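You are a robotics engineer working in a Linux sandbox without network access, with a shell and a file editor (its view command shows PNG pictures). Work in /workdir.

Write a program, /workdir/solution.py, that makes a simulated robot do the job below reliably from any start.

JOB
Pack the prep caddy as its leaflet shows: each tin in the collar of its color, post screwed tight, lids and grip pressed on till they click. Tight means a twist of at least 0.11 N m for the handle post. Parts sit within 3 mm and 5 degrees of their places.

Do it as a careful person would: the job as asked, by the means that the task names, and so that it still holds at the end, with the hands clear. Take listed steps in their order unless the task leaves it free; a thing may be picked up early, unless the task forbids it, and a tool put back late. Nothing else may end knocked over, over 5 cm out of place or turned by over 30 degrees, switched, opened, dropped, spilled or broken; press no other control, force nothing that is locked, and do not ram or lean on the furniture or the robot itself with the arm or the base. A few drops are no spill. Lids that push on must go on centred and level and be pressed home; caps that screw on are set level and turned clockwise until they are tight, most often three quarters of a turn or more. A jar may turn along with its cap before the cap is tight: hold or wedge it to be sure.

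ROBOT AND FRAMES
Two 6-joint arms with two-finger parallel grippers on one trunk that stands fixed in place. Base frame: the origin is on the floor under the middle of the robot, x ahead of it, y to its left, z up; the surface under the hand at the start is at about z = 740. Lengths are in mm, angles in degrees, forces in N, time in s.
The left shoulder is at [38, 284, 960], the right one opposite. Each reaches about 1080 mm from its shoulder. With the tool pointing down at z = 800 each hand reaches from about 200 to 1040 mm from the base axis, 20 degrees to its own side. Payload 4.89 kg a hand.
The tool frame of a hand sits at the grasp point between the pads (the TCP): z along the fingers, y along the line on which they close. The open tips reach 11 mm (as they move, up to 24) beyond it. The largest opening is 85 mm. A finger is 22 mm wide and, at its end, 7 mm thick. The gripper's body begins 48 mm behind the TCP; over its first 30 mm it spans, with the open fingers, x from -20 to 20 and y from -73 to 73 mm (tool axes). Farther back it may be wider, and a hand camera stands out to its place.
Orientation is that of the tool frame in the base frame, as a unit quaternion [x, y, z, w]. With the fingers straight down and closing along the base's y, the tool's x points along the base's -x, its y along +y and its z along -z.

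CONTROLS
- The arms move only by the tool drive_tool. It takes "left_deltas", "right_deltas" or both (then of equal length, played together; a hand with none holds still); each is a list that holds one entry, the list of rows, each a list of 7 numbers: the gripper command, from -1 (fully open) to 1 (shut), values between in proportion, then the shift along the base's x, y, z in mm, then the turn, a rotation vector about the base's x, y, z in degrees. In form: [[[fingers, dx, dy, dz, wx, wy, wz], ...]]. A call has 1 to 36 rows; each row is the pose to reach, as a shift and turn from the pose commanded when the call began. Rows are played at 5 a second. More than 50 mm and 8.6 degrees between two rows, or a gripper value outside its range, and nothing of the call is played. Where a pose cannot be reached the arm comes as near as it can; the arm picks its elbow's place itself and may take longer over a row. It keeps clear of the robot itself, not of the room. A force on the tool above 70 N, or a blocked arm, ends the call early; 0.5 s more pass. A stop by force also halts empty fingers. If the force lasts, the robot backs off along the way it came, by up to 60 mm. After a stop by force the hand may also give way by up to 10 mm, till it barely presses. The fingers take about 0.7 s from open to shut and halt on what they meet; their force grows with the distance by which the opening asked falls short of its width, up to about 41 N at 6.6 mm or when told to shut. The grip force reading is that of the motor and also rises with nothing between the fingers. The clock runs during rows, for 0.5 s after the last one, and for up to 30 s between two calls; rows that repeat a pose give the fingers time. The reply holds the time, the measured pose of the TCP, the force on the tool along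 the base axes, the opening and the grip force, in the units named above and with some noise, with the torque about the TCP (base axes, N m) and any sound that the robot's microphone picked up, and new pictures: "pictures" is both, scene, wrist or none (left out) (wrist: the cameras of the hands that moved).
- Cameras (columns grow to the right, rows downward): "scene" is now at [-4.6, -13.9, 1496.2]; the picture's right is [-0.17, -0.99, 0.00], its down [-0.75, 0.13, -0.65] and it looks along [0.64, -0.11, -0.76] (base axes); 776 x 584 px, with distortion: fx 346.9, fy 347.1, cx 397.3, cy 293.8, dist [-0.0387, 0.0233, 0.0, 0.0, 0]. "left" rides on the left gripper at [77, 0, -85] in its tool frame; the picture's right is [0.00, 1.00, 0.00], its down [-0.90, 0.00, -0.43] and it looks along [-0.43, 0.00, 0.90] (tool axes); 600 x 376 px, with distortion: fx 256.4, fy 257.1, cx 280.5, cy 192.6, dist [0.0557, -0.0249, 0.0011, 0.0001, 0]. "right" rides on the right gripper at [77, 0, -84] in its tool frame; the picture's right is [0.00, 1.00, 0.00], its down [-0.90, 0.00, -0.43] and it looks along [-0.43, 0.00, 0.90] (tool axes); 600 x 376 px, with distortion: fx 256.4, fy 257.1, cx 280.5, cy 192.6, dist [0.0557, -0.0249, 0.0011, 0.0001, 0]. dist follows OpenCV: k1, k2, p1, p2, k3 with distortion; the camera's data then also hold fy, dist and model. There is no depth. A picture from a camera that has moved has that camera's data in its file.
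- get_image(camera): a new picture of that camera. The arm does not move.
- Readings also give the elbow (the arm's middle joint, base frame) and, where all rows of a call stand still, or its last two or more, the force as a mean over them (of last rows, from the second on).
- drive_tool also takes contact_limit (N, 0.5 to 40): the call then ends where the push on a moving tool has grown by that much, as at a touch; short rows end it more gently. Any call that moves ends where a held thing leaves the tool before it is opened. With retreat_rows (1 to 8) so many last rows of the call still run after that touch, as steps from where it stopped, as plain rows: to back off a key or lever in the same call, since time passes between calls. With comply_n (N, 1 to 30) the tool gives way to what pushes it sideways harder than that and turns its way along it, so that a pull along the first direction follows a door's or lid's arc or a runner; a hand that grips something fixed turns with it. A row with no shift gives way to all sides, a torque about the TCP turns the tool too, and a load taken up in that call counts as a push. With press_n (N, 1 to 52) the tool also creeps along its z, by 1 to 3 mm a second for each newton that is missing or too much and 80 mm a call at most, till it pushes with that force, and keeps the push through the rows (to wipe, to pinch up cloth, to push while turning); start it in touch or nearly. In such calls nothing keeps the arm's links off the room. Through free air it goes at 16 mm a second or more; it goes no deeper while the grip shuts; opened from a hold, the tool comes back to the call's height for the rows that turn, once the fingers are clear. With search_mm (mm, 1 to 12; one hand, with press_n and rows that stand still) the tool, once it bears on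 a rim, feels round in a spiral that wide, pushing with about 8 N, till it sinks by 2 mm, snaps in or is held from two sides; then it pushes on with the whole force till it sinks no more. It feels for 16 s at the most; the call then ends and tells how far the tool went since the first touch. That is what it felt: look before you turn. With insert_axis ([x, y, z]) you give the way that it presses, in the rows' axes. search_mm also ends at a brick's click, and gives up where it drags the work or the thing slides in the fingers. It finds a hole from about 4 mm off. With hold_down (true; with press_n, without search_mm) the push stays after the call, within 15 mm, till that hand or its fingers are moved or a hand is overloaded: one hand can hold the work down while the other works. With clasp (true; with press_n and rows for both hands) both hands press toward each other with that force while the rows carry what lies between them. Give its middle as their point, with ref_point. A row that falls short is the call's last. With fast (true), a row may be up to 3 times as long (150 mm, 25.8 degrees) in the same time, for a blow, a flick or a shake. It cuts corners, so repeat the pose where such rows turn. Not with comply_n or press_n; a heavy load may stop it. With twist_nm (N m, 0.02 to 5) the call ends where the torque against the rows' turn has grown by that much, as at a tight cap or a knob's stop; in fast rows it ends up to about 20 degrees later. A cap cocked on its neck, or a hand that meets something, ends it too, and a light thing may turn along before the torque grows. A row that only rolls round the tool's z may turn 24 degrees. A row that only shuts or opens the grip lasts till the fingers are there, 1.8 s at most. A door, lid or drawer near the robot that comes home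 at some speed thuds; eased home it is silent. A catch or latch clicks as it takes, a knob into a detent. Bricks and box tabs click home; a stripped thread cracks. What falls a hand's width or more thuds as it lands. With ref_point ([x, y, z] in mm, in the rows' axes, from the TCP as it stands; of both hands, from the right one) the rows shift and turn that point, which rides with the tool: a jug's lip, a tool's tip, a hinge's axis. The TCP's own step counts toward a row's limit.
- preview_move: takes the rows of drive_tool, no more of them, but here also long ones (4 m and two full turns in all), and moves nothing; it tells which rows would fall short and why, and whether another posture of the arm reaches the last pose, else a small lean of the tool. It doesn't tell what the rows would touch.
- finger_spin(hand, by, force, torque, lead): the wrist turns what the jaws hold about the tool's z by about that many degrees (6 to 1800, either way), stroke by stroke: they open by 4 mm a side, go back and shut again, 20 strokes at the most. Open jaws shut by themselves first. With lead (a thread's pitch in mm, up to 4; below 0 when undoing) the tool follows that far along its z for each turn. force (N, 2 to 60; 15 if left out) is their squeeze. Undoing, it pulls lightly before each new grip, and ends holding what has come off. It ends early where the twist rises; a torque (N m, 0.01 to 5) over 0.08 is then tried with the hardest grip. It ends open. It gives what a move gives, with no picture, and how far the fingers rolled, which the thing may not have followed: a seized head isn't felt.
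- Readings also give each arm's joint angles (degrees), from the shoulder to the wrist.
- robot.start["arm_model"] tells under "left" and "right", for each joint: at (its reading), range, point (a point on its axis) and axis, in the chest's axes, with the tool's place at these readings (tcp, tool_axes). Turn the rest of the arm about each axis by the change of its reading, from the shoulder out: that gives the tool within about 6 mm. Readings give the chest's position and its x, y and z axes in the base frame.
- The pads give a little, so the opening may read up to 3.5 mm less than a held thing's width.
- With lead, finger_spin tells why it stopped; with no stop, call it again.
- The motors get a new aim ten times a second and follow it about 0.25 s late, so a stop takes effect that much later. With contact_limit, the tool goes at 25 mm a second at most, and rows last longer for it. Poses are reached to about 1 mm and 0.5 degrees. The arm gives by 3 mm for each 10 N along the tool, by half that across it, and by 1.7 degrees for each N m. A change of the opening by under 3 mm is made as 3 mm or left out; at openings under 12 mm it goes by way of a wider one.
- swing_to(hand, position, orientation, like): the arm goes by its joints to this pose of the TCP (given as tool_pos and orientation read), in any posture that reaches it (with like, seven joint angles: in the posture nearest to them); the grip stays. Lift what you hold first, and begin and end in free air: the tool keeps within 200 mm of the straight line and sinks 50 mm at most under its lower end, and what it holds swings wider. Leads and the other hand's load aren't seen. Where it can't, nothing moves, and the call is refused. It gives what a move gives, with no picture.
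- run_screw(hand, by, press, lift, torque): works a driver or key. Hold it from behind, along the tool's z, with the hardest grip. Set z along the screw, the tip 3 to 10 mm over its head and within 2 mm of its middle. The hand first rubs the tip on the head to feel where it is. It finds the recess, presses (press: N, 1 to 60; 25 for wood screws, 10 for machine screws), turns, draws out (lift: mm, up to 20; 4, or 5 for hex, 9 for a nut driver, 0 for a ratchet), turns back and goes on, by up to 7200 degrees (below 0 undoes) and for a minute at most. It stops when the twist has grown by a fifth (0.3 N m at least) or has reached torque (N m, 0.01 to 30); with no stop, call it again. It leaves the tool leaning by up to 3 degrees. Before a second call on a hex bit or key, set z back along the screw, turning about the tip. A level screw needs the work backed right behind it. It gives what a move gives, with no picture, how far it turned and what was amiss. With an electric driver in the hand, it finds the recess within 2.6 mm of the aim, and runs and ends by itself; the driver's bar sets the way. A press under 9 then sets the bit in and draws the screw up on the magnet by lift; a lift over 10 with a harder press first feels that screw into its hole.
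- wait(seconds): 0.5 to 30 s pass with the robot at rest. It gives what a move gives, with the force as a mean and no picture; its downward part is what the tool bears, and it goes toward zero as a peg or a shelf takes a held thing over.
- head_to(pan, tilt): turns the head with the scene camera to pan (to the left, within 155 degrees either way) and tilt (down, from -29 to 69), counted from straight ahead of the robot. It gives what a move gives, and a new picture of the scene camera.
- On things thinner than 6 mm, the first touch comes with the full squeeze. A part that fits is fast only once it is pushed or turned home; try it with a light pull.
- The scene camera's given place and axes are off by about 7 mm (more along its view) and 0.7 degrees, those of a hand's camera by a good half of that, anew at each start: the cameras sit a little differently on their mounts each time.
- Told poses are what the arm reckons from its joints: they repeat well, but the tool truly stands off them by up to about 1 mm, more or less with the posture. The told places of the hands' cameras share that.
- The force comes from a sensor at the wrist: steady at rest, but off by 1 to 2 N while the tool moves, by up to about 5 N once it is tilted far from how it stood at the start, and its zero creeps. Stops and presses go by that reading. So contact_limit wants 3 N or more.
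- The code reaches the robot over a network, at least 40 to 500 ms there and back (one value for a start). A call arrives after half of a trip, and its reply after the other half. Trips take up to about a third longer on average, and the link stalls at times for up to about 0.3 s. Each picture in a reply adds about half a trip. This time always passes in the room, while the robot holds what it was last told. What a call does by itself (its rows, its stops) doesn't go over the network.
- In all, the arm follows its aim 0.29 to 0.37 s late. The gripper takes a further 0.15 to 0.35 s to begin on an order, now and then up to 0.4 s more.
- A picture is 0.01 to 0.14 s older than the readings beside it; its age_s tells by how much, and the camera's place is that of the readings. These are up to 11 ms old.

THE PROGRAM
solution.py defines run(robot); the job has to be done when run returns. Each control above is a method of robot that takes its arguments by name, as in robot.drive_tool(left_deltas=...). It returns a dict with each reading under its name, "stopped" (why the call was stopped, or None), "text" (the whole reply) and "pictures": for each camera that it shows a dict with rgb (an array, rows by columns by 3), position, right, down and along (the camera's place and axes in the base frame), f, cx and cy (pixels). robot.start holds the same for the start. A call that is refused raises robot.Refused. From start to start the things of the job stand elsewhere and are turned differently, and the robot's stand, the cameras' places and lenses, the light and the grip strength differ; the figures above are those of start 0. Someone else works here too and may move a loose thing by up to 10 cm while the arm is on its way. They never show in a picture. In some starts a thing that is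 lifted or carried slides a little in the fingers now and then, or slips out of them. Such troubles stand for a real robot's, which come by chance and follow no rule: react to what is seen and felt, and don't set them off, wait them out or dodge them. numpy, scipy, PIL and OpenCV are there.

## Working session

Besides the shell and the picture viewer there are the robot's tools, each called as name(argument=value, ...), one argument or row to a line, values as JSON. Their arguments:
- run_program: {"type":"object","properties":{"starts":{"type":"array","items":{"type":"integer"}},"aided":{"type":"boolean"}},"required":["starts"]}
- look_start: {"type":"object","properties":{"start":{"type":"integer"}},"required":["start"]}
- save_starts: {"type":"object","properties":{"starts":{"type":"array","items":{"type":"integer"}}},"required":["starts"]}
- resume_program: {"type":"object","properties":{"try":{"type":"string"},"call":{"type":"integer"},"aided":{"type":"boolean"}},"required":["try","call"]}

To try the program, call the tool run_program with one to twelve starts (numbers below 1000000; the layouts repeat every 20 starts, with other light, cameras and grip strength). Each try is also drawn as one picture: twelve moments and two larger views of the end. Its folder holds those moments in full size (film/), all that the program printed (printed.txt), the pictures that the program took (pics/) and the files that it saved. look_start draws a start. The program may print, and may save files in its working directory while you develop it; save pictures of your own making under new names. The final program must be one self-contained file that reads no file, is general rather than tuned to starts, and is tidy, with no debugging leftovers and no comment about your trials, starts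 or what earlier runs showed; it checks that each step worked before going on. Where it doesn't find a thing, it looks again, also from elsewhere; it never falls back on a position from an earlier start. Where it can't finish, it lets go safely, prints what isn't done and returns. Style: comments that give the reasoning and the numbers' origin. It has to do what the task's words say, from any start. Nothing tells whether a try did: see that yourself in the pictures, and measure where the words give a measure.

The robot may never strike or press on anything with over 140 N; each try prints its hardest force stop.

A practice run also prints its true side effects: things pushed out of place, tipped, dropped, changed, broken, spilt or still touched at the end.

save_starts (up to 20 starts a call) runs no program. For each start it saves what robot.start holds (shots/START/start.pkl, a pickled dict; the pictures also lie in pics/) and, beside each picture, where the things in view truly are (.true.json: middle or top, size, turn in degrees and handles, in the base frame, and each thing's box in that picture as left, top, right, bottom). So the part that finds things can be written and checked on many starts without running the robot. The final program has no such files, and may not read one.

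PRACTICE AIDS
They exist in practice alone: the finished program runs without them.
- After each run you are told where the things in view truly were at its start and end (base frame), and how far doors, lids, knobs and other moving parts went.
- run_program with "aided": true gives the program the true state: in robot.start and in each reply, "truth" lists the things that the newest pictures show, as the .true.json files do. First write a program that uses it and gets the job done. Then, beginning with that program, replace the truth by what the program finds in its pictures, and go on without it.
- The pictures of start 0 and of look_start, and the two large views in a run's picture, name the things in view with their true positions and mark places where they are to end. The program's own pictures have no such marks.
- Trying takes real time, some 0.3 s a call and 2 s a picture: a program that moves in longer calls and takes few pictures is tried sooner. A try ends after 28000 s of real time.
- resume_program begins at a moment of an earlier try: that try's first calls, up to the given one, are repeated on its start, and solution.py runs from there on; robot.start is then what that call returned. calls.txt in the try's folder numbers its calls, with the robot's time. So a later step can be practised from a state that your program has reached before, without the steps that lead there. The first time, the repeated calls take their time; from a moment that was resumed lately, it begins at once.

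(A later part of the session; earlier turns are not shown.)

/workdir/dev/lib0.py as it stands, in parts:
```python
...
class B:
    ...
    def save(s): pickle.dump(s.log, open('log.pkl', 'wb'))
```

View /tmp/m3011.png

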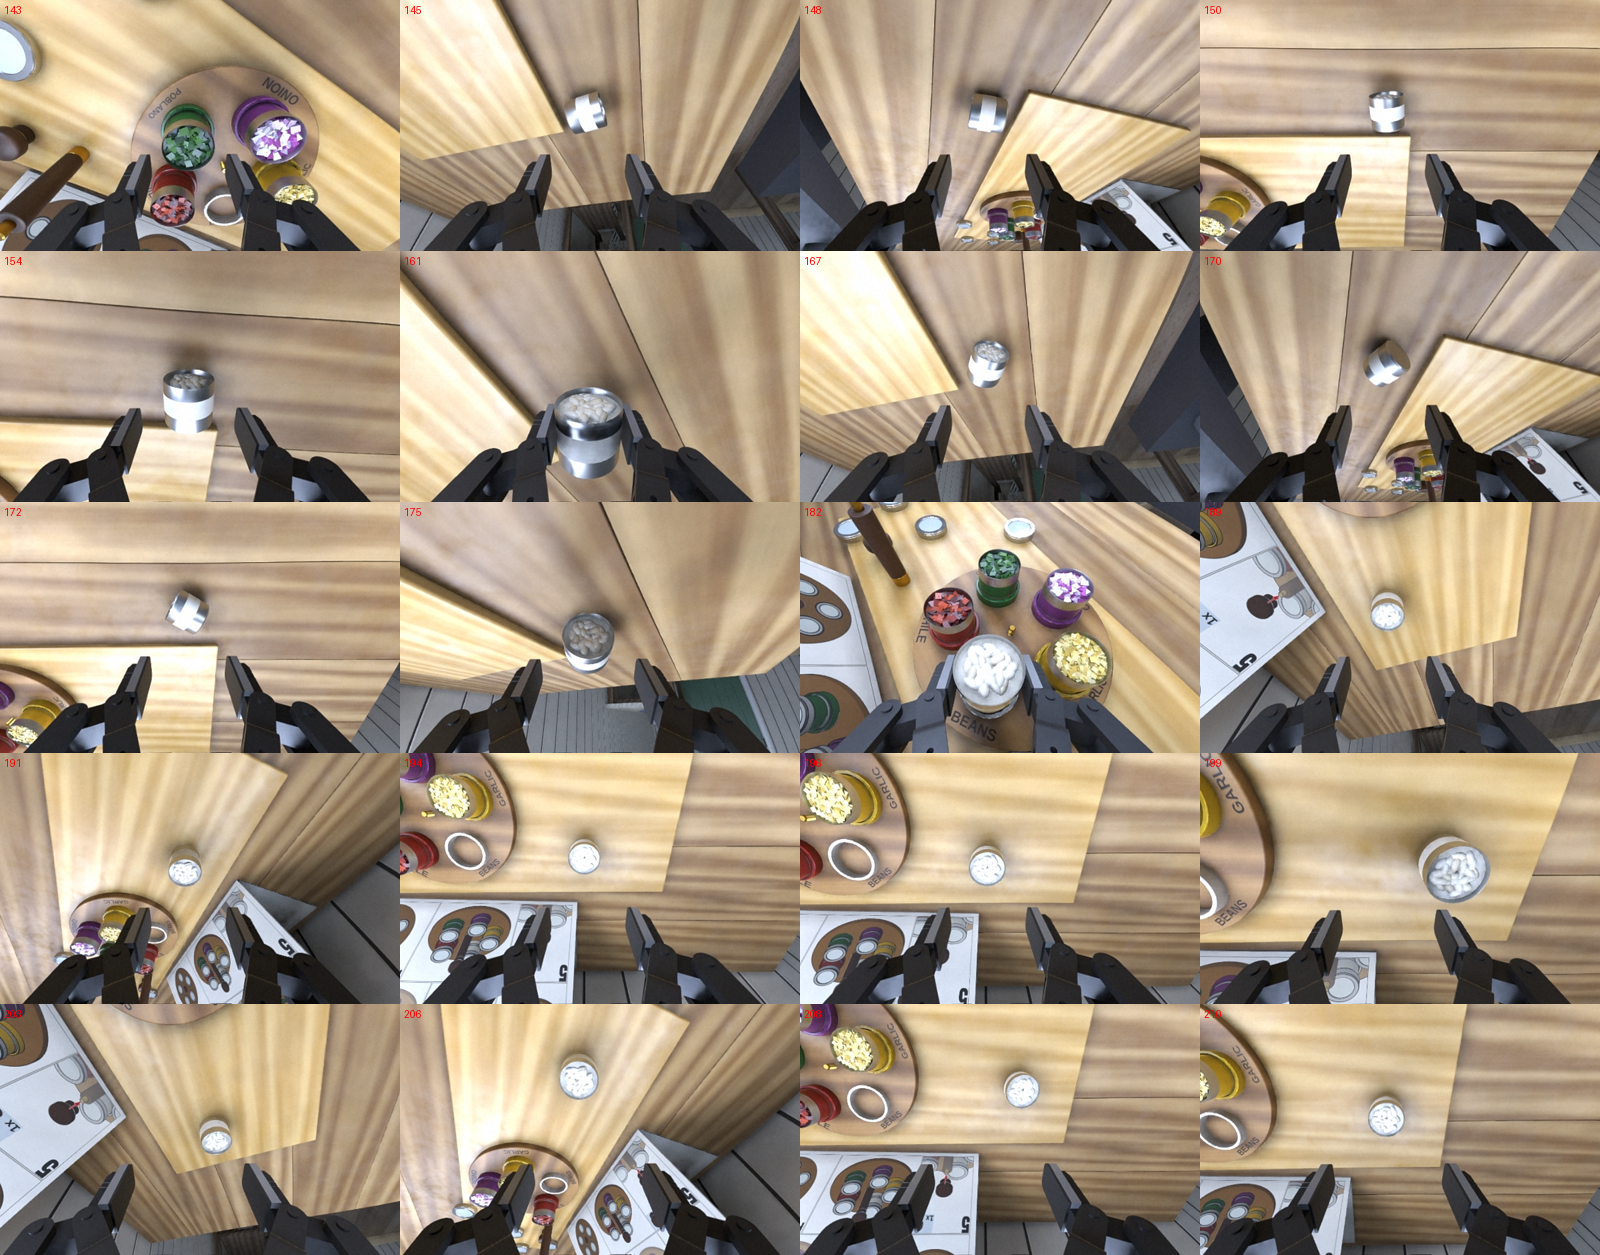

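```bash
cd /workdir && cmp solution.py runs/030_start3019/solution.py && cmp solution.py runs/029_start3000/solution.py && echo "solution unchanged" && grep -n "Setback(" solution.py && python3 - <<'E'
from PIL import Image, ImageDraw
import glob
W,H=480,301
im=Image.new('RGB',(W*4,H*3))
for i,s in enumerate(range(3010,3020)):
    f=sorted(p for p in glob.glob(f'runs/030_start{s}/pics/*.png') if 'scene' not in p)[-1]
    a=Image.open(f).convert('RGB').resize((W,H))
    ImageDraw.Draw(a).text((4,4),f'{s} {f.split("/")[-1]}',fill=(255,0,0))
    im.paste(a,((i%4)*W,(i//4)*H))
im.save('/tmp/ends030.png')
E
```

```text
solution unchanged
920:class Setback(Exception):
1049:            raise Setback("it slipped out of the fingers")
1089:                raise Setback(f"a move ended early: {reason}")
1131:            raise Setback(f"the fingers shut to {self.gap} mm, which isn't its width")
1469:        raise Setback(f"the fingers can't get at the {part}")
1478:        raise Setback("there is no room for the hand")
1615:            raise Setback("the caddy is nowhere to be seen")
1623:                raise Setback("a hand can't get over the caddy")
1627:                raise Setback("the pictures of the caddy don't agree")
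1739:            raise Setback(f"the {part} is no longer where it was")
1766:        raise Setback("the caddy isn't seen where it was")
1804:            raise Setback(f"a {self.next_steps()[0][0].name} is nowhere to be seen")
1840:            raise Setback("something has been moved")
1846:            raise Setback(f"the fingers met something beside the {part}")
1862:                raise Setback(f"it can't be seen how the {arm.load} lies in the fingers")
1870:        raise Setback(f"the {arm.load} keeps shifting in the fingers")
1877:            raise Setback("nothing was met on the way down")
1921:        raise Setback(f"the {arm.load} won't go onto its seat")
1935:            raise Setback(f"there is no {seat} under the fingertips")
1971:            raise Setback(f"the {seat} didn't go home")
1975:            raise Setback(f"the {seat} doesn't sit in its place")
```

View /tmp/ends030.png

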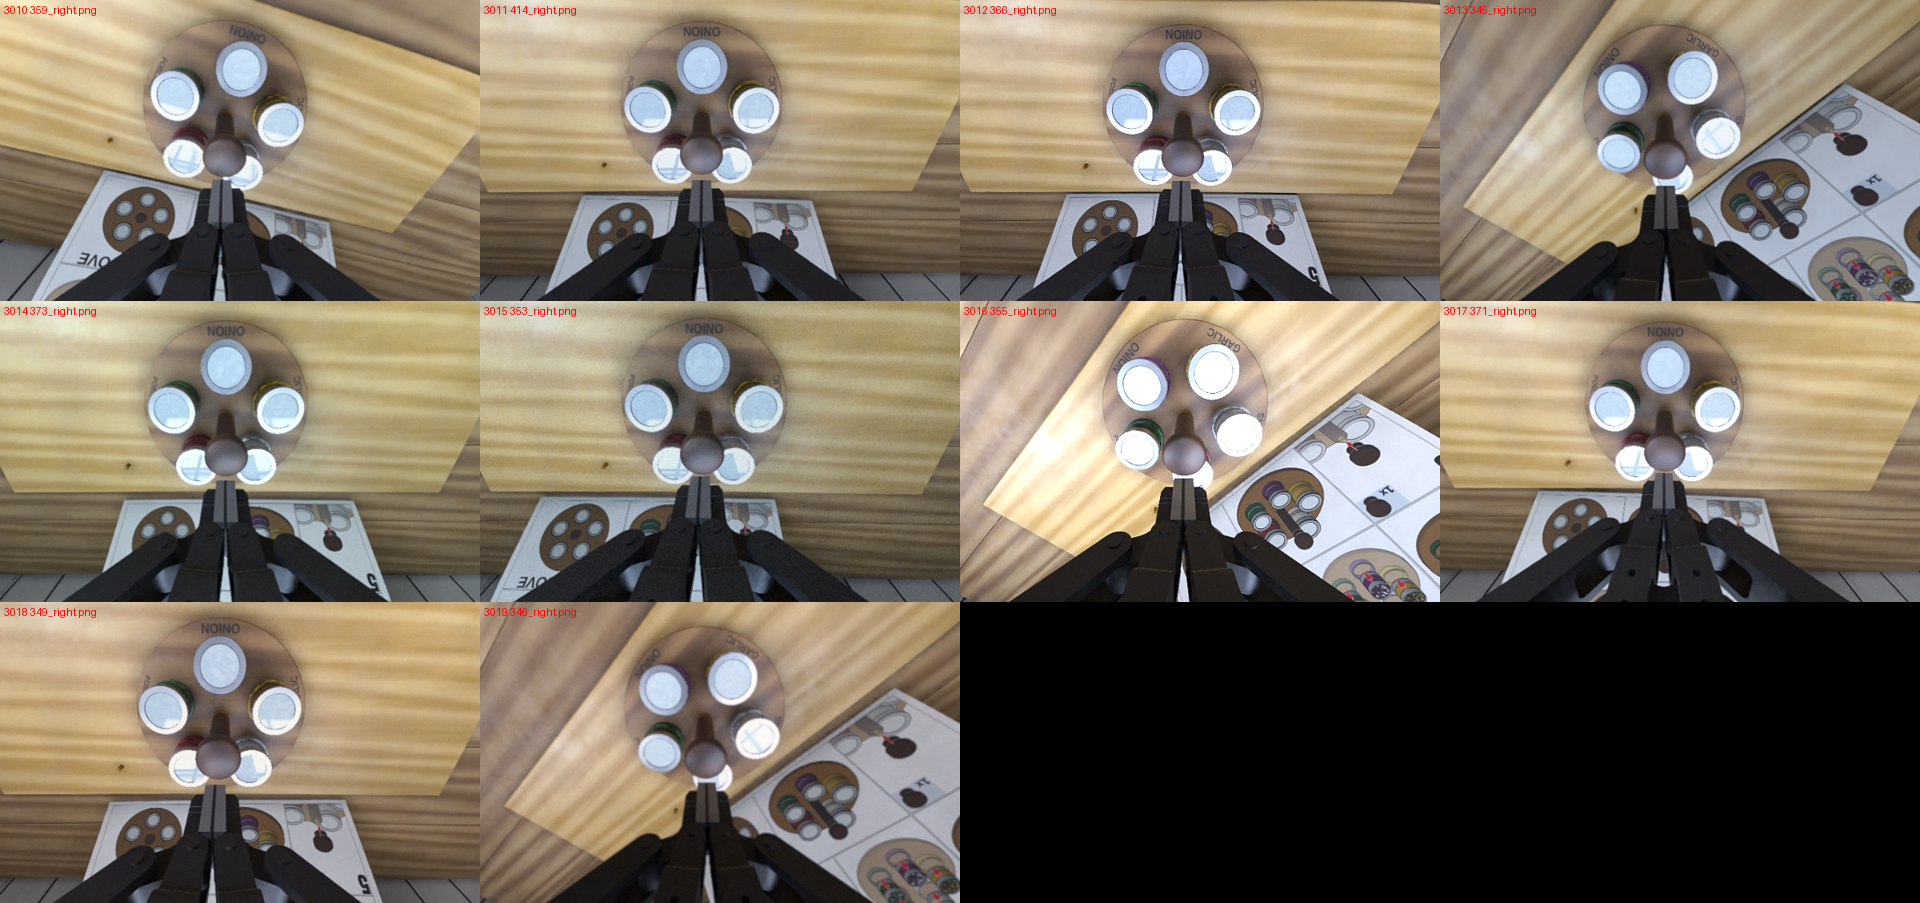

